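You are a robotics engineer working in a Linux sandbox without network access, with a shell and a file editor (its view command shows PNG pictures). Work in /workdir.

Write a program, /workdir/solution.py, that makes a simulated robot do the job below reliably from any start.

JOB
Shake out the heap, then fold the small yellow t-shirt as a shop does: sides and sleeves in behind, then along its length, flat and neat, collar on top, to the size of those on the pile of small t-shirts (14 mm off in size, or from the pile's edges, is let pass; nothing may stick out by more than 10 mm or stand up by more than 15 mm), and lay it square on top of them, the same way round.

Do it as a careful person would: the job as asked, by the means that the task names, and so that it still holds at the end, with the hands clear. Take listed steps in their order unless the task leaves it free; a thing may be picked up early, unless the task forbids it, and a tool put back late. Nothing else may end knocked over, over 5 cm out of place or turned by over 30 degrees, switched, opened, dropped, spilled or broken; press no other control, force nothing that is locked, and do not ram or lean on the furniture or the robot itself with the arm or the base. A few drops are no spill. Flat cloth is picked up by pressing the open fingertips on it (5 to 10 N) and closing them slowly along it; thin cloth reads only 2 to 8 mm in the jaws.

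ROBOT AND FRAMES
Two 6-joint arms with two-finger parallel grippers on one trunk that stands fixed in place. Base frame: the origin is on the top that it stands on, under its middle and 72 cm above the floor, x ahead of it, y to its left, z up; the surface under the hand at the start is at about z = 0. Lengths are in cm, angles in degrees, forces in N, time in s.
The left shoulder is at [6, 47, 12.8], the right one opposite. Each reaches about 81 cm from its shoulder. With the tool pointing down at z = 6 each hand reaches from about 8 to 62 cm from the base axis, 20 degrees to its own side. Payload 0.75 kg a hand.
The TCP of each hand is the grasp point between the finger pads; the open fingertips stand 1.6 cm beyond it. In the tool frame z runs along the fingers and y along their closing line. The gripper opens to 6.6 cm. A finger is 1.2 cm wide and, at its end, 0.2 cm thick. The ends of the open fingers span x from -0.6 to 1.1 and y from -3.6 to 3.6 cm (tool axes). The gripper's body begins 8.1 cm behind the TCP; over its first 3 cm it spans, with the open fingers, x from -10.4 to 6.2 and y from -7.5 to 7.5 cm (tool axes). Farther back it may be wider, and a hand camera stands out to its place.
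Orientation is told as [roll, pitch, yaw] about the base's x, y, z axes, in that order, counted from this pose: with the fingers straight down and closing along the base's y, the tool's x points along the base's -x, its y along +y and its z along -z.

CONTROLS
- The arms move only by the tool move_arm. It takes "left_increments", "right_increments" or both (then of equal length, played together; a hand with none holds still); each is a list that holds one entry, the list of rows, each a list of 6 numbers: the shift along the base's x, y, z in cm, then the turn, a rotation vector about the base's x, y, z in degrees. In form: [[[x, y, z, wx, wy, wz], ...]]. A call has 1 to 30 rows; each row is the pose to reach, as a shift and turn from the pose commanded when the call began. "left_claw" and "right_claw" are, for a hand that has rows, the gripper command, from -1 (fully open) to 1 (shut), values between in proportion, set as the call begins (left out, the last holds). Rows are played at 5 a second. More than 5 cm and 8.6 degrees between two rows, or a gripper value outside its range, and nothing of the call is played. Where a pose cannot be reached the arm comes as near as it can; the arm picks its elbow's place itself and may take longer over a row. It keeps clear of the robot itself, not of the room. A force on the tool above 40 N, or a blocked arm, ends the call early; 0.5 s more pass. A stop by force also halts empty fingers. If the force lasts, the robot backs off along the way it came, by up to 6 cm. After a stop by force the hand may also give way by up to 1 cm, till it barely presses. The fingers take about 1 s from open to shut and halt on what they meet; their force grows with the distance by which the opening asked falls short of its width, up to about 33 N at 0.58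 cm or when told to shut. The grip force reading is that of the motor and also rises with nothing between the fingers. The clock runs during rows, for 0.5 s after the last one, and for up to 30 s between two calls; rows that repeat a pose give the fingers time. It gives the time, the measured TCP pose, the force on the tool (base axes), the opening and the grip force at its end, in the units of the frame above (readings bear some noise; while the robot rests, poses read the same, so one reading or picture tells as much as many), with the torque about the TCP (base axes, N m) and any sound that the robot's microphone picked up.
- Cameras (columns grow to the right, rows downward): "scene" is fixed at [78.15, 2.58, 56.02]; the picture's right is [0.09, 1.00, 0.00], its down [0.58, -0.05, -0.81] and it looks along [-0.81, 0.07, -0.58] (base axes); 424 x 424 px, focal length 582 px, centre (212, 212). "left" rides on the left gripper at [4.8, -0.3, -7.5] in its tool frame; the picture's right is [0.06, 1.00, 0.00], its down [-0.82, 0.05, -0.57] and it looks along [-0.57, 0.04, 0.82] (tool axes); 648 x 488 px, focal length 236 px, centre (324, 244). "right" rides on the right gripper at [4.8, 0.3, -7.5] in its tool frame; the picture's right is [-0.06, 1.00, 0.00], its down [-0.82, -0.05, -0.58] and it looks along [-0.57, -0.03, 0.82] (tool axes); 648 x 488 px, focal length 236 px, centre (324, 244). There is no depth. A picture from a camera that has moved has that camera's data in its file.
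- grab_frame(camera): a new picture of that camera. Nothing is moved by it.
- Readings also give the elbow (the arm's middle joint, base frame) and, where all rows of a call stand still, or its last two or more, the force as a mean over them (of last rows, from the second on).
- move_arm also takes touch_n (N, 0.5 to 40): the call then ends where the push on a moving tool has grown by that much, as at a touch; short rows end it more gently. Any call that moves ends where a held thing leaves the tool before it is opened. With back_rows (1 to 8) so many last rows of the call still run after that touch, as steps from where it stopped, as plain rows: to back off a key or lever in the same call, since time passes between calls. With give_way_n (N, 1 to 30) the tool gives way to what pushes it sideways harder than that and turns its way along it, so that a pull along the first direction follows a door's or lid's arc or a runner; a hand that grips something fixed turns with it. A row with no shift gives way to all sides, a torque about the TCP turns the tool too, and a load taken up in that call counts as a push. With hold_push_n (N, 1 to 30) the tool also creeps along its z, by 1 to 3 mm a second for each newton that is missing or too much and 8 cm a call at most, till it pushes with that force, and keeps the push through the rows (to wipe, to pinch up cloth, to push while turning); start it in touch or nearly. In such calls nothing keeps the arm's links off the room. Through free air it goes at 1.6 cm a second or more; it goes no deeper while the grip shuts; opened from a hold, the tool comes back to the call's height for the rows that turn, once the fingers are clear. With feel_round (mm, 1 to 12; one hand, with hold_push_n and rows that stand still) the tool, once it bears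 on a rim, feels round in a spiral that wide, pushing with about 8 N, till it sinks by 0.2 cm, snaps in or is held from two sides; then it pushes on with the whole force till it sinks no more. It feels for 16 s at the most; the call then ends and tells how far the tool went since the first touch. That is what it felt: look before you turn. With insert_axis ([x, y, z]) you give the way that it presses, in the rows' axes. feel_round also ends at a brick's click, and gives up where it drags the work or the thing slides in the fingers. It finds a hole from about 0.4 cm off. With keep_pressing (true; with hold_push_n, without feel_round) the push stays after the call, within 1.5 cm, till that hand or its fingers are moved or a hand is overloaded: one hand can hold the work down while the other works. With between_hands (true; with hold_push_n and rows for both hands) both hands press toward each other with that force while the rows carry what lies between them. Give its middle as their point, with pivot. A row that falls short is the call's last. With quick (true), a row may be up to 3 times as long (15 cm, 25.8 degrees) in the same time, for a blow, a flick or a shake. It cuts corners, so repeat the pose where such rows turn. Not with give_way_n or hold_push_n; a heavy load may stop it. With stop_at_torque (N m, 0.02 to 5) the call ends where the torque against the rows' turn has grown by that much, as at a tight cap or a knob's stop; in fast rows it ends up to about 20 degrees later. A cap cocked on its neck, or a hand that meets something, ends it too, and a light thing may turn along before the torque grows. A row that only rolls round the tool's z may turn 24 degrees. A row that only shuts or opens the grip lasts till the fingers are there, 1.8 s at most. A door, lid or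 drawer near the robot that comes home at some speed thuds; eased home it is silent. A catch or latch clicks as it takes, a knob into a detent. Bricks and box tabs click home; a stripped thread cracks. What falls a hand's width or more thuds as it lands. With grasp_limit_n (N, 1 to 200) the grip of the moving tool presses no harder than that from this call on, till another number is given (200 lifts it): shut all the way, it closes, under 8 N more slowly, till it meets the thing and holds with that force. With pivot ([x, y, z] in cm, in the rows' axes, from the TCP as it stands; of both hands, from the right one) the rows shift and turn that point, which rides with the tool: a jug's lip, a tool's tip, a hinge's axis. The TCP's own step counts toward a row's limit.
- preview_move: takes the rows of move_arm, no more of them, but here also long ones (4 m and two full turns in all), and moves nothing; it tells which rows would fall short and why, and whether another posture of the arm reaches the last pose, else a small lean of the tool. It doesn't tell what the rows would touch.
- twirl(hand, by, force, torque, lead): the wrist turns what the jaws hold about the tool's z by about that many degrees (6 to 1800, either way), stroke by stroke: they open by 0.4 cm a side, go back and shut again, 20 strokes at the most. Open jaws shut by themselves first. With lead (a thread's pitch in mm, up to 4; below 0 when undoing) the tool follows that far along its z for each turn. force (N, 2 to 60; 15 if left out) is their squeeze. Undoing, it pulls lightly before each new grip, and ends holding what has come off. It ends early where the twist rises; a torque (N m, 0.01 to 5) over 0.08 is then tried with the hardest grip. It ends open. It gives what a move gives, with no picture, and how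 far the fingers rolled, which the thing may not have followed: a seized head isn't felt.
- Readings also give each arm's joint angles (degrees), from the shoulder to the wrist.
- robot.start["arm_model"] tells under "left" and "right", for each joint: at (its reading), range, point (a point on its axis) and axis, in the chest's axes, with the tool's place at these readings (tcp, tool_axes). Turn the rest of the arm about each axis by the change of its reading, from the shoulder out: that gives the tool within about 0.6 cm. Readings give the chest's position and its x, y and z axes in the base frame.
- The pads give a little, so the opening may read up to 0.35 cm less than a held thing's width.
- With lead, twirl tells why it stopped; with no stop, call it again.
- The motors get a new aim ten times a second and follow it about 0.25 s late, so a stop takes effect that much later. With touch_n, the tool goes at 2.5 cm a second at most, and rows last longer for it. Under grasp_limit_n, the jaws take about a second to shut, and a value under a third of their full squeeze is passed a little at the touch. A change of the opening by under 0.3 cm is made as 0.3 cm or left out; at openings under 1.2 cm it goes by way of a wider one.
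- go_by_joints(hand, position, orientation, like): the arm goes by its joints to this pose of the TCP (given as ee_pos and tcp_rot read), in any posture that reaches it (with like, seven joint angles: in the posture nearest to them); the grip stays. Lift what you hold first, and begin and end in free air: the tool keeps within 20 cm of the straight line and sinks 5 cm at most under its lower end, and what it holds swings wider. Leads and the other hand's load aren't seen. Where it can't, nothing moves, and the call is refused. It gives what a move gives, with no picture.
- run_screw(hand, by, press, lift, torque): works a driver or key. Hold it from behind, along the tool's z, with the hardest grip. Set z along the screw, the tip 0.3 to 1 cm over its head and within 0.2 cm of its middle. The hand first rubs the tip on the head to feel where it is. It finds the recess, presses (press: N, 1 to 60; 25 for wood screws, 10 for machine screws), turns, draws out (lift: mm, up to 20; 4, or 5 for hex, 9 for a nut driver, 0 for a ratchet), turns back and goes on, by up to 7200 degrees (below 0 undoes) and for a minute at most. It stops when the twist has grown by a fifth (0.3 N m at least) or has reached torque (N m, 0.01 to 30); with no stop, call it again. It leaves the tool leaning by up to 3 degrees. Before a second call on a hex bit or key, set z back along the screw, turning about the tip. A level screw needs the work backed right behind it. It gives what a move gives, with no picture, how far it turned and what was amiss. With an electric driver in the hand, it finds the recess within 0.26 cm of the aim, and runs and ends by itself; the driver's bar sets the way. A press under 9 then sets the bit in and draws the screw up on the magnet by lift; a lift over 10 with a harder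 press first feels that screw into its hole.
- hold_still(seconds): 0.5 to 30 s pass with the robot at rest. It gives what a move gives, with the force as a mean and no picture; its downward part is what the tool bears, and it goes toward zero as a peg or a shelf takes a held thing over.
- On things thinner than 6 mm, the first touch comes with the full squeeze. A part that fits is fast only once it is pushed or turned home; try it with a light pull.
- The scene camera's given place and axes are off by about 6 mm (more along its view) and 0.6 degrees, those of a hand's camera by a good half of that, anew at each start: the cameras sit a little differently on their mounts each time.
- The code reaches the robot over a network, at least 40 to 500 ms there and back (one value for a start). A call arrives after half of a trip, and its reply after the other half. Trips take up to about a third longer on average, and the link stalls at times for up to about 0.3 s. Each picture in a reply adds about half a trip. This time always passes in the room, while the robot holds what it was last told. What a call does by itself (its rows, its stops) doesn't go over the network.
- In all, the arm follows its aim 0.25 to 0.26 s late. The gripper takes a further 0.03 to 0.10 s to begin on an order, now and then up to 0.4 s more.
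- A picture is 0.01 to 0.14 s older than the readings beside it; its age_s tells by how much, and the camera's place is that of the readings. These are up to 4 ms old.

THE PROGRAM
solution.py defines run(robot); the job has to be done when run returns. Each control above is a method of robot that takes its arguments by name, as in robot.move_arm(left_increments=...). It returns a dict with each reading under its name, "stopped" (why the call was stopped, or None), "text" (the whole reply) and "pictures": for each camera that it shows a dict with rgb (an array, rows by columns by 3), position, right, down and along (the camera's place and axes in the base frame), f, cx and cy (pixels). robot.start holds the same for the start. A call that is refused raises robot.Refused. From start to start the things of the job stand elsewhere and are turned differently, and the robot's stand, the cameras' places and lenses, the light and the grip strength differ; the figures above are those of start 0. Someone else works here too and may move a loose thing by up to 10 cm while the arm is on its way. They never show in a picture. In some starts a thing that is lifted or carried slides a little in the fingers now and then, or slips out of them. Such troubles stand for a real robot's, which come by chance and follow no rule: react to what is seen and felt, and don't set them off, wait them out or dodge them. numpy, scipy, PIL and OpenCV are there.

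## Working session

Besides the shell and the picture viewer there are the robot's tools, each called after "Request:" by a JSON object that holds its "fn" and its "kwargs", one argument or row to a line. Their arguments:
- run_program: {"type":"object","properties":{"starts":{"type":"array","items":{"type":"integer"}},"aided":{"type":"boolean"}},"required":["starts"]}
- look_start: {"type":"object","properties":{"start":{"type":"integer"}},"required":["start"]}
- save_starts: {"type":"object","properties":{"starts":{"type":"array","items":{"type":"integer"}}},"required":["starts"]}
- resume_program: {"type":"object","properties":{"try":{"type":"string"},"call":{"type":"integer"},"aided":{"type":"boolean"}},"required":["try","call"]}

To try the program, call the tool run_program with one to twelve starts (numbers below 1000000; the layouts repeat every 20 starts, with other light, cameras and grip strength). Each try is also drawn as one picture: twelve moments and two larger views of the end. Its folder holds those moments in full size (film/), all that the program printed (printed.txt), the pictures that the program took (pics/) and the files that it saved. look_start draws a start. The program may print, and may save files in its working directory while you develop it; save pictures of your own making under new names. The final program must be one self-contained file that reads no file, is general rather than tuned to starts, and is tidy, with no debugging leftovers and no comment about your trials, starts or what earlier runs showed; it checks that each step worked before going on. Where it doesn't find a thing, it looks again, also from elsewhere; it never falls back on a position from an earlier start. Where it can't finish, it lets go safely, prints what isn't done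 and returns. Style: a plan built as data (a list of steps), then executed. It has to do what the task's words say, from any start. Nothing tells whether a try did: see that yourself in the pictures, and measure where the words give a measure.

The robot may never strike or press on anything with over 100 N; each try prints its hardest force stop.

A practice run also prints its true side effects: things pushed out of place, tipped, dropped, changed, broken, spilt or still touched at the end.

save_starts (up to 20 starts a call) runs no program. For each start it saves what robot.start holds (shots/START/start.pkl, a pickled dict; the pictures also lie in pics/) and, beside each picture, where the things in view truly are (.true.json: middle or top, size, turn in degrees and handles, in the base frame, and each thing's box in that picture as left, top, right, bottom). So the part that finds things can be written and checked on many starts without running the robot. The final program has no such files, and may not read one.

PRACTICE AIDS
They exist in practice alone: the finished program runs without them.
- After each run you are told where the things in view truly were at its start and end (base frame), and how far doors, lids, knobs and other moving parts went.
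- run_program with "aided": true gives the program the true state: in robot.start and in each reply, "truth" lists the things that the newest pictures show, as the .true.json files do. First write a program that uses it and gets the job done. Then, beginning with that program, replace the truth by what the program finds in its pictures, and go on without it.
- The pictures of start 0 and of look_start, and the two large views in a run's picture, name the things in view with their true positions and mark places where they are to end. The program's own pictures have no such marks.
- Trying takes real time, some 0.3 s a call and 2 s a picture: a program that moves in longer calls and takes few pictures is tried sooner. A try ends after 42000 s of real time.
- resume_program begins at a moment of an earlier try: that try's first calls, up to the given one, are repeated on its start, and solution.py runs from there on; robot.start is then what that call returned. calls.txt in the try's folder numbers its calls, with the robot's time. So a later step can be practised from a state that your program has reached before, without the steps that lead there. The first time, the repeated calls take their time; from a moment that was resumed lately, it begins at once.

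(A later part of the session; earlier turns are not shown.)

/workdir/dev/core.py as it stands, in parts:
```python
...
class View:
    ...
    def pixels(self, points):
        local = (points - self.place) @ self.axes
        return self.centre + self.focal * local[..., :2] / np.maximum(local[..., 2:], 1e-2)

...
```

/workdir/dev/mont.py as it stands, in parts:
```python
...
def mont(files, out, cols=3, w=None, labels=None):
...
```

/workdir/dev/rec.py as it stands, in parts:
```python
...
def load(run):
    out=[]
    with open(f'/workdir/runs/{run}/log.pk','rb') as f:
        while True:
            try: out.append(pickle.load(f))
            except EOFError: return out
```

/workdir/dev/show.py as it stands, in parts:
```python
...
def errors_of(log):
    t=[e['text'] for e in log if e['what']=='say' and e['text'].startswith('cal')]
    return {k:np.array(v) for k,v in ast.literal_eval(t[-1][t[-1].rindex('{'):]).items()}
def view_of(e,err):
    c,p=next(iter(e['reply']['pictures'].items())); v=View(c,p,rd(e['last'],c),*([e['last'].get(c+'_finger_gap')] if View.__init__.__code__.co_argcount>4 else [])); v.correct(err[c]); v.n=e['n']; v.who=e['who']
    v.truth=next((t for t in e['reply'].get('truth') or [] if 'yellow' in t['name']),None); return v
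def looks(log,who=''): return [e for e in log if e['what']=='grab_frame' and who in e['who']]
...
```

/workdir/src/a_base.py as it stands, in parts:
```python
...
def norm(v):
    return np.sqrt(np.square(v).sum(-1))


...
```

```bash
cd /workdir && cat dev/ex.py solution.py
```

```text
from core import *
from rec import *
def P(h,x,y,z,yaw=None,lean=0):
    p=np.array([x,y,z],float); a=outward(h,p)
    return Pose(p,attitude(a if yaw is None else yaw,lean,a))
CAL=[{'left':P('left',22,14,21,0),'right':P('right',30,-35,21,0)},
     {'left':P('left',38,14,16,-90),'right':P('right',34,-30,28,90)},
     {'left':P('left',36,14,26,-50,28),'right':P('right',32,-16,18,60,0)},PARK]
def calibrate(A):
    V=[A.look(c,p) for c,p in A.robot.start['pictures'].items()]
    for st in CAL:
        A.move(st,step=10,rest=1); V+=[A.look(h) for h in HANDS]
    A.errors,s=fit_camera_errors(V); A.robot.say('cal',s,{k:np.round(v,3).tolist() for k,v in A.errors.items()})
    for h in HANDS: A.take_stock(h)
    return V
def corner_grip(c,inset=1.4,play=30,gap=3.5): return Grip(c.point+inset*c.inward,azimuth(c.inward)+90,play,gap)
def stock(A,what):
    A.robot.say('stock',what,[np.round(A.pose(h).tip-A.aim[h].tip,1).tolist() for h in A.yaws])
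    for h in A.yaws: A.take_stock(h)
def off(A,what): A.robot.say('off',what,[(np.round(A.pose(h).tip,1).tolist(),np.round(A.pose(h).tip-A.aim[h].tip,1).tolist(),np.round(A.pose(h).rot[:2,2]*57).tolist(),A.gap(h)) for h in A.yaws])
def fling(A,C,grips,span,drop,end,shakes=2,flat=True,speed=6,tilt=0,brush=0):
    """span None: feel for it. end(grips)-> where the hands end, their course, azimuth right->left"""
    def route(g,sp=None):
        if end(g) is None: return None
        e,course,line=end(g); u=heading(course); mid=e-(drop-1)/2*u
        d=g['left'].point-g['right'].point; spin=line-90-wrap(azimuth(d)-90); sp=sp or span or norm(d)
        row=lambda c,z,w=sp,f=1,t=0:{h:wish(at(c+SIDE[h]*w/2*heading(line-spin*(1-f)),z),spin*f,t*tilt,course+180) for h in HANDS}
        c0=(g['left'].point+g['right'].point)/2; run=drop+2
        if abs(u[1])>.8: run=15; mid=e-4*u
        c=(c0+mid)/2
        return [{h:wish(at(g[h].point+.2*(mid-c0),7)) for h in HANDS},row(c,drop/2+7,min(sp,norm(d)),.3),row(mid,drop+3,sp,.7),row(mid-5*u,drop+3),row(e-run*u,drop+2.5),row(e-(run-.5)*u,drop-.5),row(e-6*u,3.5,sp-.5,1,.7),row(e,.9,sp-1,1,1),row(e+brush*u,1.4,sp-1,1,1)]
    g=A.take(C,grips,route,flat=flat); sp=span
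    if not span:
        sp=norm(g['left'].point-g['right'].point); A.carry(route(g,sp-2)[:4],step=8)
        for h in HANDS: A.take_stock(h)
        while sp<36:
            sp=min(sp+5.5,36); A.carry(route(g,sp)[3:4]); m=norm(A.pose('left').tip-A.pose('right').tip)
            A.robot.say('stretch',round(sp,1),round(m,1),round(sp-m,2))
            if sp-m>1.8 and m>20: sp=m-1; break
    else: A.carry(route(g)[:4],step=8)
    if shakes: A.play({h:[A.aim[h].shifted(-6*UP),A.aim[h].shifted(-6*UP),A.aim[h],A.aim[h]]*shakes for h in HANDS},quick=True)
    A.look('scene')
    W=route(g,sp); A.carry(W[4:-1],step=speed); off(A,'fling'); A.let_go(W[-1]); return sp
def look_round(A,c,sights=((8,90),(35,0),(35,120),(35,240)),up=0):
    V=[]
    for slant,b in sights:
        for q in viewpoints(c,slant,b+up)[:8]:
            try: W=way(A.aim,{'right':q}); way(PARK,{'right':q})
            except Setback: continue
            A.move(*W,step=10,rest=1,gaps={'right':6.6}); V.append(A.look('right')); break
    return V
def edge_at(C,F,s,d,band=1.0):
    pl=F.place(C.patch.outline); k=abs(pl[:,1]-d)<band
    return (s*pl[k,0]).max() if k.any() else 8.
def end_of(C,F,s,a,band=1.0):
    pl=F.place(C.patch.outline); k=abs(pl[:,0]-a)<band
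    return s*(s*pl[k,1]).max() if k.any() else 17+17*s
def handy(b):
    return max(norm(at(b.frame.point((5.8,-8.5))-SHOULDER['left']))-67.5,norm(at(b.frame.point((5.8,9.5))-SHOULDER['left']))-67.5,2*(21-b.frame.point((-5.8,9.5))[0]))
def pushes_near(pile,outline):
    out=[]
    for x,y,s in itertools.product(np.arange(22,40,1.),np.arange(-26,-10,1.),range(-25,46,5)):
        b=pile._replace(centre=np.array([x,y,0]),up=pile.up+s)
        if handy(b)<0 and b.beyond(outline).min()>2.5:
            p=plan_push(pile,b)
            if p.risk<1.2: out.append((p.risk+norm(b.centre-pile.centre)/25+abs(s)/100+handy(b)/4,p))
    return [p for _,p in sorted(out,key=lambda o:o[0])]
def do_push(A,options):
    for p in options[:8]:
        try: h,W,S=push_poses(p); break
        except Setback: pass
    else: raise Setback('no push')
    A.robot.say('push',h,np.round(p.pile.centre,1),round(p.pile.up),'to',np.round(p.goal.centre,1),round(p.goal.up),'risk',round(p.risk,2),'lean',round(np.degrees(np.arccos(S[0][h].rot[2,2]))))
    A.go(*W,S[0],step=9,rest=1,gaps={h:6.6}); A.take_stock(h); A.look(h)
    A.go(*S[1:-2],step=2); A.robot.say('pushed',np.round(A.pose(h).tip-A.aim[h].tip,1)); A.look(h); A.go(*S[-2:]); A.park()
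import sys; sys.path.insert(0,'/workdir/dev')
from ex import *
def run(robot):
    R=Rec(robot); A=Hands(R); n=start_number()%20
    k=[2,5,8,9,10,11,17,18,0,1,4,13].index(n)
    hemgrip=['ridge','edge','wide','diag'][k%4]; tilt=[30,30,10][k%3]; brush=[2.5,1.0][k//2%2]; high=k//4!=1; mid=['ridge','ridge','edge'][(k+k//3)%3]
    R.say('variant',hemgrip,tilt,brush,high,mid)
    T=lambda i:at(R.shirt['own_corners'][i]); real=lambda:(time.time()-R.t0)/60
    C=Cloth(calibrate(A))
    def true_pile():
        p=R.things['folded white t-shirt']; return Box(at(p['centre']),wrap(p['yaw']+90),16.3,17.8)
    def piles(w): R.say('piles',w,[(R.things[f'folded {c} t-shirt']['centre'],R.things[f'folded {c} t-shirt']['yaw']) for c in('white','pink')])
    p=true_pile(); yl=max(p.frame.point((a,d))[1] for a in(-8,8) for d in(-9,9)); y0=float(np.clip(yl+21,3,7))
    def goal(g):
        if norm(g['left'].point-T(0))<norm(g['left'].point-T(1)): return np.array([14.,3.,0]),192,102
        if azimuth(T(0)-T(1))<-25 and azimuth(T(0)-T(1))>-155: return np.array([27.,0,0]),-90,0
    def end_at(i,r=2.5):
        E=[e for e in C.loose_ends() if norm(e.point-T(i))<r]; return min(E,key=lambda e:norm(e.point-T(i))) if E else None
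    def sleeve_end(F,s):
        pl=F.place(C.patch.outline); i=np.argmax(s*pl[:,0]-0.7*np.maximum(pl[:,1]-15,0)); return pl[i]*[s,1]
    done=[]; M=None
    while A.state['t']<125 and real()<75:
        try:
            if done: C=A.survey()
            M=best_match(C.patch); F=M.frame; e=[end_at(i,3) for i in range(4)]
            right=abs(wrap(F.up-azimuth(at(R.shirt['neck'])-(T(0)+T(1))/2)))<25 and M.filled>0.55
            down=F.place(T(1))[0]>F.place(T(0))[0]
            neck=min(M.near(NECK,s,4) for s in (1,-1)); out=[sleeve_end(F,s)[0] for s in (1,-1)]; hem=min(M.near(HEM_CORNER,s,5) for s in (1,-1))
            R.say('state',round(M.filled,2),right,down,round(neck,2),round(hem,2),np.round(out,1),[x is not None for x in e],round(F.up))
            if right and not down and M.filled>0.8 and neck>0.25 and hem>0.25 and abs(wrap(F.up-12))<20: break
            if e[0] and e[1] and done and done[-2:]!=['hem','fail']:
                done.append('hem'); fling(A,C,[corner_grip(x,play=45) for x in e[:2]],23.5,33,goal,0,tilt=30*(k%2 or k>7),brush=1.5*(k%2))
            else:
                if not done:
                    E=[x for x in C.loose_ends() if 4<norm(x.point-T(3))<9 and norm(x.point-T(0))<norm(T(3)-T(0))-3 and x.worth>0.3]
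                    e[3]=end_at(3,3.5)
                    if E and not e[3]: e[3]=E[0]
                pairs=[(i,j) for i,j in ((2,3),(1,2),(0,3),(0,2),(1,3)) if e[i] and e[j] and (not done or done[-1]!=(i,j))]
                ends=[e[i] for i in pairs[0]] if pairs else max(itertools.combinations(C.loose_ends(),2),key=lambda p:p[0].worth*p[1].worth*norm(p[0].point-p[1].point)*np.random.uniform(.5,1))
                done.append(pairs[0] if pairs else 'any')
                fling(A,C,[corner_grip(x,1.3,45) for x in ends],None,28,lambda g:(np.array([46.5,min(y0,5),0]),0,90),1,False)
            R.say('did',done[-1])
        except Setback as s:
            R.say('setback',done[-1:],s); A.let_go(); done.append('fail')
            if done.count('fail')>3: return
    else:
        A.survey(); return
    def tuck_under(s,w,G1,fails):
        """G1: frame in which the fold line is put down"""
        de=end_of(C,F,1,s*w); ds=end_of(C,F,-1,s*w,.5)+1.6
        line,inset,gap={'ridge':(90,.9,3.0),'wide':(90,.7,4.2),'edge':(0,.7,3.2),'diag':(45*s,.9,3.4)}[hemgrip]
        G=[Grip(F.point((w,ds),s),F.up+90,15+30*fails,3.0),Grip(F.point((w,de-inset),s),F.up+line,15+30*fails,gap)]
        H=float(np.clip(sleeve_end(F,s)[0]-w+.5,7.5,11.5)) if high else 7.0
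        def route(g):
            st=[{} for _ in range(6)]
            for h in g:
                a,d=F.place(g[h].point)*[s,1]; e=np.sign(d-17)
                for q,(u,z,t,p,f) in zip(st,((-2,3,0,.5,0),(-H,H,.4,.9,0),(-6.8,5.8,.8,.9,0),(-4.5,3.4,1,.9,.15),(-1,1.3,1,.5,1),(-1+brush,1.9,1,.5,1))):
                    q[h]=wish(at((1-f)*F.point((a+u,d+e*p),s)+f*G1.point((a+u,d+e*p),s),z),f*wrap(G1.up-F.up),t*tilt,F.up-90*s)
            return st
        R.say('tuck',s,round(H,1),np.round([g.point[:2] for g in G],1).tolist())
        g=A.take(C,G,route); W=route(g); hh=next(h for h in g if g[h] is G[1])
        A.carry(W[:2]+W[1:3],step=3.5); A.look('scene'); A.look(hh); off(A,'tuck mid')
        for h in g:
            dz=(A.pose(h).tip-A.aim[h].tip)[2]; A.command[h]=A.command[h].shifted(dz*UP); A.aim[h]=A.aim[h].shifted(dz*UP)
        A.carry(W[3:5],step=2.5); off(A,'tuck end'); A.look('scene'); A.let_go(W[5],2.2)
    lim=[-30,30]; todo=[-1,1]; fails=0
    while todo and fails<3 and real()<100:
        s=todo.pop(0); w=6.7 if s<0 else 7.2
        G1=Frame(np.array([13.3,-.8,0])+34.5*heading(12),12.) if s<0 else Frame(F.origin+1.5*F.axes[0],F.up)
        try: tuck_under(s,w,G1,fails); R.say('folded',s); lim[s>0]=w*s; F=G1 if s<0 else Frame(F.origin+1.0*F.axes[0],F.up)
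        except Setback as x:
            R.say('setback',s,x); fails+=1
            if not A.yaws or A.aim[next(iter(A.yaws))].tip[2]<1: todo.insert(0,s)
            A.let_go()
        C=A.survey(.7); F=Match(C.patch,F,np.c_[np.clip(PATTERN[:,0],*lim),PATTERN[:,1]]).frame
        R.say('edges',np.round(F.origin,1),round(F.up),[[round(float(edge_at(C,F,t,d)),1) for d in (5,12,17,25,32)] for t in (1,-1)],R.shirt['top_z'])
    look_round(A,F.point((0,17)),((50,-90),)); A.park()
    home=true_pile(); piles('home'); moved=False
    try:
        for _ in range(2):
            if handy(true_pile())>0: do_push(A,pushes_near(true_pile(),C.patch.outline)); moved=True; C=A.survey(.7); piles('near')
    except Setback as x: R.say('setback push',x); A.park()
    look_round(A,at(true_pile().centre,4),((8,90),(35,-90),(35,180)),true_pile().up); C=A.survey(.7)
    def measure(z):
        p=true_pile(); V=look_round(A,at(p.centre,z),((8,90),(45,0),(45,120),(45,240)),up=p.up); C=Cloth(V,z); p=true_pile(); A.park()
        if C.patch.area<50: return
        B=fit_box(C.patch,p.up)
        R.say('box',np.round(B.centre,1),round(wrap(B.up)),round(B.width,1),round(B.length,1),'out',round(p.beyond(C.patch.outline).max(),1),'top',R.shirt['top_z'],'rel',np.round(p.frame.place(B.centre),1),round(wrap(B.up-p.up)))
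    for attempt in range(2):
      if real()>110: break
      try:
        top=end_of(C,F,-1,0,6); bottom=end_of(C,F,1,0,4); dm=(top+bottom)/2+.5; R.say('strip',top,bottom)
        E={s:edge_at(C,F,s,dm) for s in(1,-1)}; inset=(1.4 if mid=='ridge' else .9)+.5*attempt; ac=(E[1]-E[-1])/2
        G=[Grip(F.point((E[s]-inset,dm),s),F.up+90*(mid=='edge'),15+30*attempt,[4.2,3.2][k%2] if mid=='ridge' else 3.8) for s in (1,-1)]
        p=true_pile(); z0=4.
        if handy(p)>2: p=Box(F.point((ac,dm)),F.up,16.3,17.8); z0=0.
        L=dm-top-1.2; t2=[30,15][k//3%2]
        def route(g):
            st=[{} for _ in range(8)]; spin=wrap(p.up-F.up)
            for h in g:
                a=F.place(g[h].point)[0]; b=a-ac+(.3 if mid=='ridge' else -.4)*np.sign(a-ac)
                st[0][h]=wish(at(F.point((b+ac,dm)),6)); st[1][h]=wish(at(F.point((b+ac,dm)),z0+L+2))
                for q,(d,z,t) in zip(st[2:],((-8.5,L+2,0),(-8.3,L-.5,0),(-3,L-5,.2),(3,4.5,.7),(7.4,1.7,1),(7.4+brush,2.4,1))): q[h]=wish(at(p.frame.point((b,d)),z0+z),spin,t*t2,p.up)
            return st
        g=A.take(C,G,route); W=route(g); A.carry(W[:4],step=3.5); A.look('scene'); A.look('right'); stock(A,'lift')
        A.carry(W[4:7],step=3); off(A,'lay'); A.look('right'); A.let_go(W[7],2.8); R.say('folded length'); C=A.survey(6.0); piles('laid'); measure(z0+2); break
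      except Setback as s:
        R.say('setback length',s); A.let_go(); C=A.survey(.8)
        if end_of(C,F,1,0,9)-end_of(C,F,-1,0,9)<30: break
    if moved and real()<135:
        try: do_push(A,[plan_push(true_pile(),home)]); R.say('did push'); A.survey(6.); piles('back'); measure(6.)
        except Setback as x: R.say('setback push',x)
    A.park()
```

```bash
cd /workdir && ls runs; cat dev/rec.py dev/fin.py dev/seq.py dev/raw.py dev/dry.sh; cat dev/fake.py
```

```text
002_start1
003_start0
004_start0
004_start17
004_start19
004_start2
004_start5
004_start7
005_start0
005_start1
005_start10
005_start12
005_start15
005_start17
005_start2
005_start3
005_start4
005_start5
005_start6
005_start9
006_start0
006_start1
006_start10
006_start12
006_start15
006_start17
006_start2
006_start3
006_start4
006_start5
006_start6
006_start9
007_start12
008_start0
009_start0
009_start1
009_start10
009_start12
009_start15
009_start17
009_start2
009_start3
009_start4
009_start5
009_start6
009_start9
010_start0
010_start1
010_start10
010_start12
010_start15
010_start17
010_start2
010_start3
010_start4
010_start5
010_start6
010_start9
011_start11
011_start13
011_start18
011_start20
011_start21
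011_start22
011_start24
011_start25
011_start29
011_start30
011_start37
011_start8
"""Development only: wraps the robot and records every call."""
import time, pickle, json, numpy as np, os, traceback
class Rec:
    def __init__(s,robot):
        s._r=robot; s.start=robot.start; s.Refused=robot.Refused; s.t0=time.time(); s.n=0; s.f=open('trace.txt','w'); s.p=open('log.pk','wb'); s.last=robot.start
        s.things={}; s._truth(robot.start); s.dump(dict(what='start',reply=robot.start))
    def dump(s,e): pickle.dump(e,s.p); s.p.flush()
    def _truth(s,r):
        for t in r.get('truth') or []: s.things[t['name']]=t
    @property
    def shirt(s): return s.things.get('small yellow t-shirt')
    def say(s,*a): print('  >>',*a,file=s.f,flush=True); s.dump(dict(what='say',text=' '.join(map(str,a)),n=s.n))
    def __getattr__(s,name):
        def call(**k):
            r=getattr(s._r,name)(**k); s.n+=1; s._truth(r)
            if 'left_ee_pos' in r: s.last=r
            who='/'.join(f.name for f in traceback.extract_stack()[:-1] if f.name not in('<module>','run','play','move','main','call','<lambda>','_run_code','_run_module_as_main'))
            s.dump(dict(what=name,n=s.n,who=who,args=k,reply=r,last={a:b for a,b in s.last.items() if a!='pictures'}))
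            o={a:b for a,b in k.items() if 'incr' not in a}
            print(f"#{s.n} {who} {o} t={r.get('t')} real={time.time()-s.t0:.0f}",file=s.f)
            if 'left_ee_pos' in r:
                for h in ('left','right'):
                    if h+'_increments' in k: print('     ',h,len(k[h+'_increments'][0]),r[h+'_ee_pos'],r[h+'_tcp_rot'],'F',r[h+'_ft_force'],'gap',r[h+'_finger_gap'],r[h+'_grasp_force'],file=s.f)
                extra=r['text'].split('chest axes')[1].split('\n')[1:]
                if extra or r['stopped']: print('      !!',r['stopped'],extra,file=s.f)
                t=s.shirt
                if t: print('      shirt',t['own_corners'],t['neck'],t['lies_open'],t['top_z'],file=s.f)
            s.f.flush()
            return r
        return call
def start_number():
    import re
    m=re.search(r'start(\d+)',os.getcwd()); return int(m.group(1)) if m else 0
def load(run):
    out=[]
    with open(f'/workdir/runs/{run}/log.pk','rb') as f:
        while True:
            try: out.append(pickle.load(f))
            except EOFError: return out
"""close views of the package on the pile, cropped round it, with the pile's true outline"""
from show import *
import sys,os
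ims=[];labs=[]
for n in sys.argv[3:]:
    log=load(f'{sys.argv[1]}_start{n}'); err=errors_of(log); P=None; k=0
    for e in log:
        for t in (e.get('reply') or {}).get('truth') or []:
            if 'white' in t['name']: P=Box(at(t['centre'],4),t['yaw']+90,16.3,17.8)
        if e['what']=='grab_frame' and os.environ.get('W','measure') in e['who'] and k<int(sys.argv[2]):
            v=view_of(e,err); k+=1; im=np.ascontiguousarray(v.rgb[...,::-1]); c=v.pixels(P.centre); r=v.focal*15/norm(v.place-P.centre); S=440/(2*r)
            A=np.array([[S,0,220-S*c[0]],[0,S,220-S*c[1]]]); im=cv2.warpAffine(im,A,(440,440),flags=cv2.INTER_CUBIC)
            q=v.pixels(P.frame.point(np.array([(1,1),(1,-1),(-1,-1),(-1,1)])*(8.15,8.9)))*S+A[:,2]
            cv2.polylines(im,[np.int32(q)],True,(255,0,0),1); ims.append(im); labs.append(f'{n}#{v.n}')
    while k<int(sys.argv[2]): ims.append(np.zeros((440,440,3),np.uint8)); labs.append(''); k+=1
mont(ims,'/workdir/view/a.jpg',4,440,labs)
from show import *
import sys,os
def seq(run,pat):
    log=load(run); ims=[];labs=[]; err=errors_of(log); L=looks(log,'survey'); S=[]
    for e in L:
        if S and S[-1][-1]['n']==e['n']-1: S[-1].append(e)
        else: S.append([e])
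    says=[e for e in log if e['what']=='say' and e['text'].split()[0] in('did','setback','folded')]
    last=0
    import re
    for E in S:
        t=[e['text'].replace('setback','X').replace("'",'')[:34] for e in says if last<=e['n']<E[0]['n']]; last=E[0]['n']; t=t[-1] if t else ''
        if not re.search(pat,t): continue
        C=Cloth([view_of(e,err) for e in E]); c=C.patch.centre
        ims.append(draw(C,None,(c[0],c[1]),int(os.environ.get('H',22)),8,ends=False)); labs.append(f"{run[9:]}#{last} "+t.replace('did ',''))
    return ims,labs
if __name__=='__main__':
    cols=int(sys.argv[2]); I=[];L=[]
    for n in sys.argv[3:]:
        i,l=seq(f'{sys.argv[1]}_start{n}',os.environ.get('P','')); I+=i; L+=l
    mont(I,'/workdir/view/a.jpg',cols,min(352,1800//cols),L)
from show import *
import sys
ims=[];labs=[]
for a in sys.argv[3:]:
    run,ns=a.split(':'); log=load(run); want=set()
    for p in ns.split(','):
        q=list(map(int,p.split('-'))); want|=set(range(q[0],q[-1]+1))
    for e in looks(log):
        if e['n'] in want: ims.append(next(iter(e['reply']['pictures'].values()))['rgb'][:,:,::-1]); labs.append(f"{run[9:]} #{e['n']} {e['args']['camera']} {e['who'][-20:]}")
ims=[i[:424,42:606] if i.shape[1]>500 else np.pad(i,((0,0),(70,70),(0,0))) for i in ims]
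mont(ims,'/workdir/view/a.jpg',int(sys.argv[1]),int(sys.argv[2]),labs)
#!/bin/bash
cd /workdir && ./build.sh; cd dev; L=("$@"); h=$(( (${#L[@]}+1)/2 ))
OMP_NUM_THREADS=1 python3 fake.py ${L[@]:0:$h} > /tmp/a.txt 2>&1 &
OMP_NUM_THREADS=1 python3 fake.py ${L[@]:$h} > /tmp/b.txt 2>&1; wait
for n in $@; do echo -n "== $n "; grep '>>' /tmp/f_start$n/trace.txt | grep 'variant\|did\|setback\|folded\|push ' | cut -c6-80 | tr '\n' ';'; echo; done; grep -hv '>>' /tmp/a.txt /tmp/b.txt
"""Kinematic stand-in with a paper shirt: only for catching crashes, reach and row limits."""
import pickle, numpy as np, sys, os, importlib.util, json, glob, cv2
from scipy.spatial.transform import Rotation as Rot
import core
from core import at,norm,unit,heading,azimuth,Frame,UP
class Fake:
    class Refused(Exception): pass
    def __init__(s,n):
        s.start=pickle.load(open(f'/workdir/shots/{n%20}/start.pkl','rb')); s.T={}; s.rng=np.random.default_rng(n)
        for f in glob.glob(f'/workdir/shots/{n%20}/pics/*.true.json'):
            for t in json.load(open(f))['things']: s.T[t['name']]=t
        s.start['truth']=list(s.T.values()); s.st=dict(s.start); s.k=0; s.X=None; s.held={}; s.top=0; s.up=1
        g=np.array([(a,d) for a in np.arange(-21,21,.3) for d in np.arange(0,36,.3) if cv2.pointPolygonTest(np.float32(core.PATTERN),(a,d),True)>=.2])
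        H,C=core.HEM_CORNER,core.CUFF_TOP
        s.U=np.r_[[(-H[0],H[1]),H,C,(-C[0],C[1]),core.NAPE],g]
        s.fl=np.array([norm(s.U-(a,7.8))<1 for a in(-4.4,0,4.4)])
    def truth(s):
        if s.X is not None: s.T['small yellow t-shirt']=dict(s.T['small yellow t-shirt'],own_corners=s.X[:4].round(1).tolist(),neck=s.X[4].round(1).tolist())
        return list(s.T.values())
    def tip(s,h):
        M=Rot.from_euler('xyz',s.st[h+'_tcp_rot'],degrees=True).as_matrix(); return np.array(s.st[h+'_ee_pos'])-1.6*M[:,2],M
    def grab_frame(s,camera):
        p=dict(s.start['pictures'][camera])
        if camera!='scene':
            t,M=s.tip(camera); M0=Rot.from_euler('xyz',s.start[camera+'_tcp_rot'],degrees=True).as_matrix(); D=M@M0.T
            p['position']=s.st[camera+'_ee_pos']+D@np.subtract(p['position'],s.start[camera+'_ee_pos'])
            for k in('right','down','along'): p[k]=D@p[k]
        im=np.zeros_like(p['rgb']); im[:]=(170,115,70); ax=np.array([p['right'],p['down'],p['along']]).T
        def dots(X,col):
            L=(X-p['position'])@ax; L=L[L[:,2]>2]
            for l in L: cv2.circle(im,(int(16*(p['cx']-.5+p['f']*l[0]/l[2])),int(16*(p['cy']-.5+p['f']*l[1]/l[2]))),int(16*.25*p['f']/l[2]),col,-1,shift=4)
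        w=s.T['folded white t-shirt']; u=w['yaw']+90; F=Frame(at(w['centre'],3.5)+8.9*heading(u),u); k=(abs(s.U[:,0])<8)&(s.U[:,1]<17.6)
        dots(F.point(s.U[k]),(215,212,208))
        for f,c in zip(s.fl,((215,70,60),(130,80,170),(215,70,60))): dots(F.point(s.U[f]),c)
        X=s.X
        if X is None:
            c=np.array(s.T['small yellow t-shirt']['own_corners'])[[0,2,3]]; X=np.array([at(c[0]+a*(c[1]-c[0])+b*(c[2]-c[0]),.3) for a in np.arange(0,1,.012) for b in np.arange(0,1-a,.012)])
        dots(X,(190,165,70))
        if s.X is not None and s.up:
            for f,c in zip(s.fl,((215,90,60),(130,90,140),(215,90,60))): dots(X[f],c)
        p['rgb']=im; return {'pictures':{camera:p},'text':'taken','truth':s.truth()}
    def drop(s):
        A=np.array(list(s.held.values())); B=np.array([at(s.tip(h)[0]) for h in s.held])
        if s.top>26 and len(A)==2:
            U=s.U[[2,3]][::s.rng.choice([1,-1])] if s.X is None else s.U[[norm(s.X-a).argmin() for a in A]]
            e=unit(U[0]-U[1]); q=s.U-U.mean(0); E=unit(B[0]-B[1]); N=np.cross(E,UP); N*=np.sign(N@([29,4,0]-B.mean(0))); d=q@[e[1],-e[0]]
            s.X=B.mean(0)+np.outer(q@e,E)+np.outer(abs(d) if s.X is None else d*np.sign(d.mean()),N)+.3*UP
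            s.up=np.cross(s.X[4]-s.X[0],s.X[1]-s.X[0])[2]<0
        elif s.X is None: pass
        elif s.top>20:
            e=unit(A[0]-A[1]); q=s.X-A.mean(0); E=unit(B[0]-B[1]); s.X=B.mean(0)+np.outer(q@e,E)+np.outer(abs(q@np.cross(e,UP)),np.cross(E,UP))+5*UP; s.up=1
        elif len(A)==2 and norm(A[0]-A[1])>24:
            e=unit(A[0]-A[1]); n=np.cross(e,UP); q=s.X-A.mean(0); d=q@n; E=unit(B[0]-B[1]); s.X=B.mean(0)+np.outer(q@e,E)+np.outer(abs(d)*np.sign(d.mean()),np.cross(E,UP))+.3*UP
        elif norm(A-B).max()>5 and norm(B-at(s.X.mean(0))).min()<norm(A-at(s.X.mean(0))).max()+3:
            for a,b in zip(A,B):
                e=unit(a-b); d=(s.X-(a+b)/2)@e; k=(d>0)&((norm(s.X-a)<14)|(norm(a-b)>26)); s.X=s.X-np.outer(2*d*k,e)
        s.held={}; s.top=0
    def move_arm(s,**k):
        s.st=dict(s.st); s.k+=1
        if any(k.get(h+'_claw',1)<1 for h in s.held): s.drop()
        for h in('left','right'):
            if h+'_increments' not in k: continue
            rows=np.array(k[h+'_increments'][0]); assert 1<=len(rows)<=30; q=3 if k.get('quick') else 1
            a=np.r_[np.zeros((1,6)),rows]; assert np.linalg.norm(np.diff(a[:,:3],axis=0),axis=1).max()<=5*q,'step'
            r=Rot.from_rotvec(a[:,3:],degrees=True); assert np.degrees((r[1:]*r[:-1].inv()).magnitude()).max()<=8.6*q,'turn'
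            R0=Rot.from_euler('xyz',s.st[h+'_tcp_rot'],degrees=True)
            if h in s.held: s.top=max(s.top,s.st[h+'_ee_pos'][2]+rows[:,2].max()-1.6)
            s.st[h+'_ee_pos']=list(np.round(s.st[h+'_ee_pos']+rows[-1,:3],2)); s.st[h+'_tcp_rot']=list(np.round((r[-1]*R0).as_euler('xyz',degrees=True),1))
            if h+'_claw' in k:
                assert -1<=k[h+'_claw']<=1; s.st[h+'_finger_gap']=max(.4,3.3*(1-k[h+'_claw']))
                if k[h+'_claw']==1: s.held[h]=at(s.tip(h)[0])
        s.st['t']+=len(rows)*.2+.7+2*('hold_push_n' in k); s.st['truth']=s.truth()
        return s.st
if __name__=='__main__':
    sp=importlib.util.spec_from_file_location('sol','/workdir/solution.py'); m=importlib.util.module_from_spec(sp); sp.loader.exec_module(m)
    import ex
    for mod in (ex,core,m): mod.fit_camera_errors=lambda V:({k:0*v for k,v in core.SPREAD.items()},{'left':999,'right':999})
    op=ex.push_poses
    def pp(p):
        r=op(p); f.T['folded white t-shirt']=dict(f.T['folded white t-shirt'],centre=list(at(p.goal.centre,3)),yaw=p.goal.up-90); return r
    ex.push_poses=m.push_poses=pp
    for n in sys.argv[1:]:
        os.makedirs(f'/tmp/f_start{n}',exist_ok=True); os.chdir(f'/tmp/f_start{n}'); f=Fake(int(n)); m.run(f); print(n,'t',round(f.st['t']),'off',None if f.X is None else np.round((f.X.min(0)+f.X.max(0))/2-f.T['folded white t-shirt']['centre'],1))
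        os.system("grep '>>' trace.txt | grep -i 'setback' | cut -c1-150; rm -f log.pk")
```

```bash
cd /workdir && export OMP_NUM_THREADS=1 && python3 dev/fin.py 011 4 22 29 30 18 21 8 2>&1 | tail -5; ls runs | grep 011
```

```text
011_start11
011_start13
011_start18
011_start20
011_start21
011_start22
011_start24
011_start25
011_start29
011_start30
011_start37
011_start8
```

View /workdir/view/a.jpg

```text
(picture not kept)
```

```bash
cd /workdir; export OMP_NUM_THREADS=1; for n in 22 29 30 18 21 8 11 37; do echo "== $n"; grep '>> \(variant\|edges\|strip\|box\|stock\|off lay\)' runs/011_start$n/trace.txt | cut -c1-200; grep -n 'look' runs/011_start$n/trace.txt | grep scene | tail -1 | cut -c1-80; done; cat dev/show.py | head -60
```

```text
== 22
  >> variant ridge 30 2.5 True ridge
  >> edges [46.9  5.3  0. ] 10 [[15.9, 17.6, 13.2, 13.1, 12.9], [7.2, 7.1, 6.8, 7.2, 7.4]] 2.6
  >> edges [46.3  7.2  0. ] 11 [[7.6, 7.6, 7.8, 8.2, 8.8], [8.0, 8.6, 8.0, 7.6, 7.3]] 2.5
  >> strip -0.22460813107385164 34.65285968986044
  >> stock lift [[-0.1, 0.2, -0.1], [-0.5, 0.6, -0.2]]
  >> off lay [([18.9, -17.5, 6.0], [0.2, 0.0, 0.3], [-26.0, 20.0], 0.62), ([24.0, -30.0, 6.8], [0.1, -0.1, 1.1], [-27.0, -12.0], 0.3)]
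  >> box [ 26.7 -21.    0. ] 28 18.5 16.3 out 2.0 top 7.4 rel [0.3 1.3] 5
  >> box [ 32.8 -40.8   0. ] 24 18.3 16.5 out 1.6 top 7.3 rel [0.4 1.3] 6
279:#96 look {'camera': 'scene'} t=None real=5202
== 29
  >> variant diag 30 1.0 True ridge
  >> edges [46.   6.5  0. ] 13 [[15.8, 17.2, 14.4, 14.1, 13.5], [6.8, 6.8, 6.9, 7.0, 7.1]] 2.5
  >> edges [45.7  8.3  0. ] 15 [[7.4, 7.4, 7.5, 7.8, 8.0], [7.0, 7.2, 7.0, 7.2, 7.4]] 2.7
  >> strip 0.06320362472888547 35.28598107498647
  >> stock lift [[-0.5, -0.2, -0.2], [-0.3, 0.9, -0.7]]
  >> off lay [([24.6, -9.9, 5.2], [-0.3, -0.1, -0.5], [-15.0, 17.0], 0.3), ([26.0, -22.3, 6.9], [-0.2, -0.1, 1.2], [-20.0, -12.0], 0.19)]
  >> box [ 32.1 -14.6   0. ] 6 21.0 15.7 out 3.4 top 7.2 rel [0.7 0.7] -1
  >> box [ 30.2 -26.7   0. ] -36 17.2 15.8 out 2.1 top 7.6 rel [-0.6  0.3] -5
279:#96 look {'camera': 'scene'} t=None real=4898
== 30
  >> variant ridge 30 2.5 False edge
  >> edges [46.4  6.   0. ] 12 [[16.0, 16.5, 13.4, 13.2, 12.9], [6.8, 6.6, 7.2, 7.9, 8.0]] 3.1
  >> edges [46.3  6.7  0. ] 12 [[9.1, 10.7, 8.8, 8.7, 9.1], [6.8, 6.9, 7.1, 7.3, 7.2]] 2.9
  >> strip -0.4383935862771348 34.709834913094156
  >> stock lift [[0.2, 0.5, -0.1], [-0.0, 0.4, -0.5]]
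  >> off lay [([18.9, -15.7, 5.7], [0.5, 0.3, 0.0], [-13.0, 16.0], 0.3), ([24.4, -28.2, 6.5], [-0.2, -0.5, 0.8], [-14.0, -8.0], 0.2)]
  >> box [ 27.6 -19.    0. ] 32 18.3 17.8 out 2.6 top 7.5 rel [-0.3  0.7] 4
  >> box [ 35.2 -33.5   0. ] 36 18.3 17.6 out 2.7 top 7.7 rel [-0.3  0.8] 5
279:#96 look {'camera': 'scene'} t=None real=4758
== 18
  >> variant diag 30 1.0 False ridge
  >> edges [46.8  5.6  0. ] 12 [[16.3, 18.1, 14.7, 15.0, 14.7], [6.7, 6.9, 6.7, 6.7, 7.4]] 3.5
  >> edges [46.2  7.6  0. ] 15 [[7.8, 10.2, 7.8, 7.7, 7.9], [8.2, 8.3, 7.9, 7.1, 7.0]] 2.8
  >> strip 0.1953135742728252 34.42529080805824
  >> stock lift [[-0.1, 0.1, -0.1], [-0.2, 0.2, -0.3]]
  >> off lay [([23.1, -13.4, 6.0], [0.1, 0.3, 0.3], [-26.0, 12.0], 0.4), ([27.7, -26.5, 6.6], [-0.1, -0.1, 0.9], [-23.0, -11.0], 0.32)]
  >> box [ 30.8 -15.3   0. ] 12 23.5 15.5 out 5.6 top 8.7 rel [2.5 0.7] -9
  >> box [ 33.2 -30.1   0. ] -13 21.4 15.8 out 4.2 top 8.2 rel [1.3 0.8] -7
279:#96 look {'camera': 'scene'} t=None real=4830
== 21
  >> variant edge 30 2.5 True ridge
  >> edges [45.8  5.6  0. ] 11 [[16.1, 17.2, 13.9, 13.6, 12.9], [6.6, 6.8, 7.0, 7.7, 8.9]] 2.8
  >> edges [44.1  7.6  0. ] 15 [[7.9, 7.9, 8.5, 9.2, 11.2], [7.2, 7.3, 7.2, 7.0, 6.6]] 2.8
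  >> strip 0.11816466573922821 34.72105051639607
  >> stock lift [[-0.2, 0.2, -0.3], [-0.5, 0.6, -0.4]]
  >> off lay [([18.6, -12.5, 5.9], [0.2, 0.3, 0.2], [-19.0, 9.0], 0.35), ([23.6, -25.7, 6.6], [0.1, -0.2, 0.9], [-10.0, -16.0], 0.2)]
  >> box [ 27.5 -16.2   0. ] 24 18.7 16.4 out 2.0 top 7.7 rel [0.3 0.2] 2
  >> box [ 27.3 -42.1   0. ] -18 18.0 16.3 out 1.7 top 7.6 rel [0.2 0.2] 3
279:#96 look {'camera': 'scene'} t=None real=4866
== 8
  >> variant wide 10 1.0 True edge
  >> edges [46.2  5.8  0. ] 12 [[15.2, 17.2, 13.4, 13.3, 13.1], [6.3, 7.0, 7.1, 7.3, 7.7]] 3.0
  >> edges [45.7  7.8  0. ] 15 [[7.6, 7.9, 8.0, 8.2, 8.5], [7.4, 7.6, 7.5, 7.5, 7.5]] 2.5
  >> strip -0.33384589450931035 34.830588261203715
  >> stock lift [[0.3, 0.6, -0.2], [-0.2, 0.4, -0.4]]
  >> off lay [([18.9, -14.0, 6.0], [-0.2, -0.2, 0.3], [-26.0, 12.0], 0.34), ([24.4, -26.7, 6.5], [0.2, -0.6, 0.8], [-23.0, -11.0], 0.2)]
  >> box [ 28.2 -17.6   0. ] 26 19.0 16.8 out 2.5 top 8.4 rel [-0.3  0.4] 4
  >> box [ 30.7 -40.9   0. ] 22 19.2 17.3 out 2.5 top 8.4 rel [-0.2  0.5] 6
303:#105 look {'camera': 'scene'} t=None real=4575
== 11
  >> variant edge 10 2.5 False ridge
  >> edges [46.2  9.5  0. ] 12 [[14.9, 15.5, 12.9, 13.2, 13.1], [15.7, 16.9, 13.6, 13.3, 12.9]] 3.2
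  >> edges [46.6  4.5  0. ] 7 [[16.6, 19.0, 13.7, 13.1, 12.7], [6.4, 7.2, 7.4, 8.7, 9.7]] 2.8
  >> edges [45.9  6.8  0. ] 8 [[7.2, 8.2, 7.1, 7.2, 8.3], [8.2, 9.6, 9.2, 10.5, 11.5]] 2.6
  >> strip -0.18632224802188987 35.07613126805468
  >> stock lift [[-0.2, 0.3, -0.3], [0.0, 0.3, -0.8]]
  >> off lay [([24.9, -13.2, 5.6], [-0.4, 0.1, -0.1], [-13.0, 13.0], 0.2), ([30.9, -26.8, 6.8], [-0.2, -0.3, 1.1], [-14.0, -11.0], 0.2)]
  >> box [ 34.5 -17.5   0. ] 22 18.7 17.1 out 2.3 top 6.7 rel [-0.4  0.6] -2
  >> box [ 37.1 -31.8   0. ] -2 16.4 16.8 out 1.6 top 6.6 rel [-1.1  0.4] -1
308:#105 look {'camera': 'scene'} t=None real=4854
== 37
  >> variant wide 30 1.0 False edge
  >> edges [45.9  7.5  0. ] 15 [[15.3, 17.5, 13.4, 13.2, 13.1], [7.0, 8.8, 7.0, 7.2, 7.2]] 3.1
  >> edges [44.9  9.8  0. ] 18 [[7.4, 7.3, 7.5, 7.5, 8.0], [8.7, 11.2, 7.6, 7.4, 7.3]] 2.7
  >> strip 0.05216310591983301 34.52842660287186
  >> stock lift [[-0.3, 0.2, -0.7], [-0.3, 0.2, -0.7]]
  >> off lay [([27.2, -12.1, 6.5], [-0.3, -0.3, 0.8], [-32.0, 9.0], 0.31), ([29.7, -24.0, 6.9], [0.0, -0.1, 1.2], [-20.0, -14.0], 0.31)]
  >> box [ 34.5 -16.9   0. ] 15 16.5 17.2 out 2.1 top 8.8 rel [-0.   1.4] 5
  >> box [33.6 13.   0. ] -52 27.2 36.9 out 42.8 top 8.7 rel [35.5 20.7] -24
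359:#120 look {'camera': 'scene'} t=None real=5475
from core import *; from rec import load; from mont import mont
import ast, sys
def rd(last,h):
    a=Arms.__new__(Arms); a.state=last; return a.reading(h) if h in HANDS else None
def errors_of(log):
    t=[e['text'] for e in log if e['what']=='say' and e['text'].startswith('cal')]
    return {k:np.array(v) for k,v in ast.literal_eval(t[-1][t[-1].rindex('{'):]).items()}
def view_of(e,err):
    c,p=next(iter(e['reply']['pictures'].items())); v=View(c,p,rd(e['last'],c),*([e['last'].get(c+'_finger_gap')] if View.__init__.__code__.co_argcount>4 else [])); v.correct(err[c]); v.n=e['n']; v.who=e['who']
    v.truth=next((t for t in e['reply'].get('truth') or [] if 'yellow' in t['name']),None); return v
def looks(log,who=''): return [e for e in log if e['what']=='grab_frame' and who in e['who']]
def top(v,c=(32,4),half=28,s=7,z=0.3):
    X,Y=np.meshgrid(c[0]+half-np.arange(2*half*s)/s,c[1]+half-np.arange(2*half*s)/s,indexing='ij')
    im=np.ascontiguousarray(v.sample(v.rgb[...,::-1],np.stack([X,Y,0*X+z],-1)).astype(np.uint8))
    px=lambda p:(int(round((c[1]+half-p[1])*s)),int(round((c[0]+half-p[0])*s)))
    if getattr(v,'truth',None):
        for p,col in zip(v.truth['own_corners']+[v.truth['neck']],[(0,0,255),(255,0,0),(0,160,0),(255,0,255),(0,0,0)]): cv2.circle(im,px(v.spots(v.pixels(np.array(p)),z)),2,col,-1)
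    return im,px
def draw(C,M=None,c=(32,4),half=28,s=7,ends=True):
    ims=[top(v,c,half,s,C.z) for v in C.views[-2:]]; px=ims[0][1]
    X,Y=np.meshgrid(c[0]+half-np.arange(2*half*s)/s,c[1]+half-np.arange(2*half*s)/s,indexing='ij'); G=np.stack([X,Y,0*X+C.z],-1)
    W=[v.sample(v.open_pixels(),G)*1e6/(1+norm(G-v.place))+1e-9 for v in C.views[-2:]]
    im=np.ascontiguousarray(np.where((W[0]>=W[-1])[...,None],ims[0][0],ims[-1][0]))
    if M is not None:
        for p,w in zip(M.frame.point(M.PLACES)[::2],M.support[::2]): cv2.circle(im,px(p),1,(0,255,0) if w>.6 else (0,0,255),-1)
    if ends:
        for e in C.loose_ends():
            cv2.line(im,px(e.point),px(e.point+2*e.inward),(255,0,0),1); cv2.putText(im,f'{e.worth*10:.0f}',px(e.point-2*e.inward),0,.4,(255,255,255),1)
    return im
def surveys(log,who='survey'):
    err=errors_of(log); L=looks(log,who); out=[]
    for e in L:
        if out and out[-1][-1].n==e['n']-1: out[-1].append(view_of(e,err))
        else: out.append([view_of(e,err)])
    return out
if __name__=='__main__':
    who,cam,cols=sys.argv[1],sys.argv[2],int(sys.argv[3]); ims=[];labs=[]
    for run in sys.argv[4:]:
        log=load(run); err=errors_of(log)
        for e in looks(log,who):
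            if cam not in e['args']['camera']: continue
            v=view_of(e,err); ims.append(top(v)[0]); labs.append(f"{run[9:]} #{v.n}")
    mont(ims,'/workdir/view/a.jpg',cols,min(392,1900//cols),labs)
```

```bash
cd /workdir && export OMP_NUM_THREADS=1 && cat > dev/hang.py <<'E'
"""crop of scene + hand pictures while a strip hangs"""
from show import *
import sys
ims=[];labs=[]
for a in sys.argv[1:]:
    run,n=a.split(':'); log=load(run); err=errors_of(log)
    for e in looks(log):
        if e['n'] in map(int,n.split(',')):
            v=view_of(e,err); im=np.ascontiguousarray(v.rgb[...,::-1])
            if v.camera=='scene':
                P=(np.array(e['last']['left_ee_pos'])+e['last']['right_ee_pos'])/2; P[2]=P[2]*.55; c=v.pixels(P); r=v.focal*16/norm(v.place-P); S=440/(2*r)
                im=cv2.warpAffine(im,np.array([[S,0,220-S*c[0]],[0,S,220-S*c[1]]]),(440,440),flags=cv2.INTER_CUBIC)
            else: im=cv2.resize(im[:400,124:524],(440,440))
            ims.append(im); labs.append(f'{run[9:]}#{v.n}')
mont(ims,'/workdir/view/a.jpg',4,440,labs)
E
python3 dev/hang.py 011_start22:96,97 011_start29:96,97 011_start30:96,97 011_start18:96,97 011_start21:96,97 011_start8:105,106 011_start11:105,106 011_start37:120,121
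```

```text
(no output)
```

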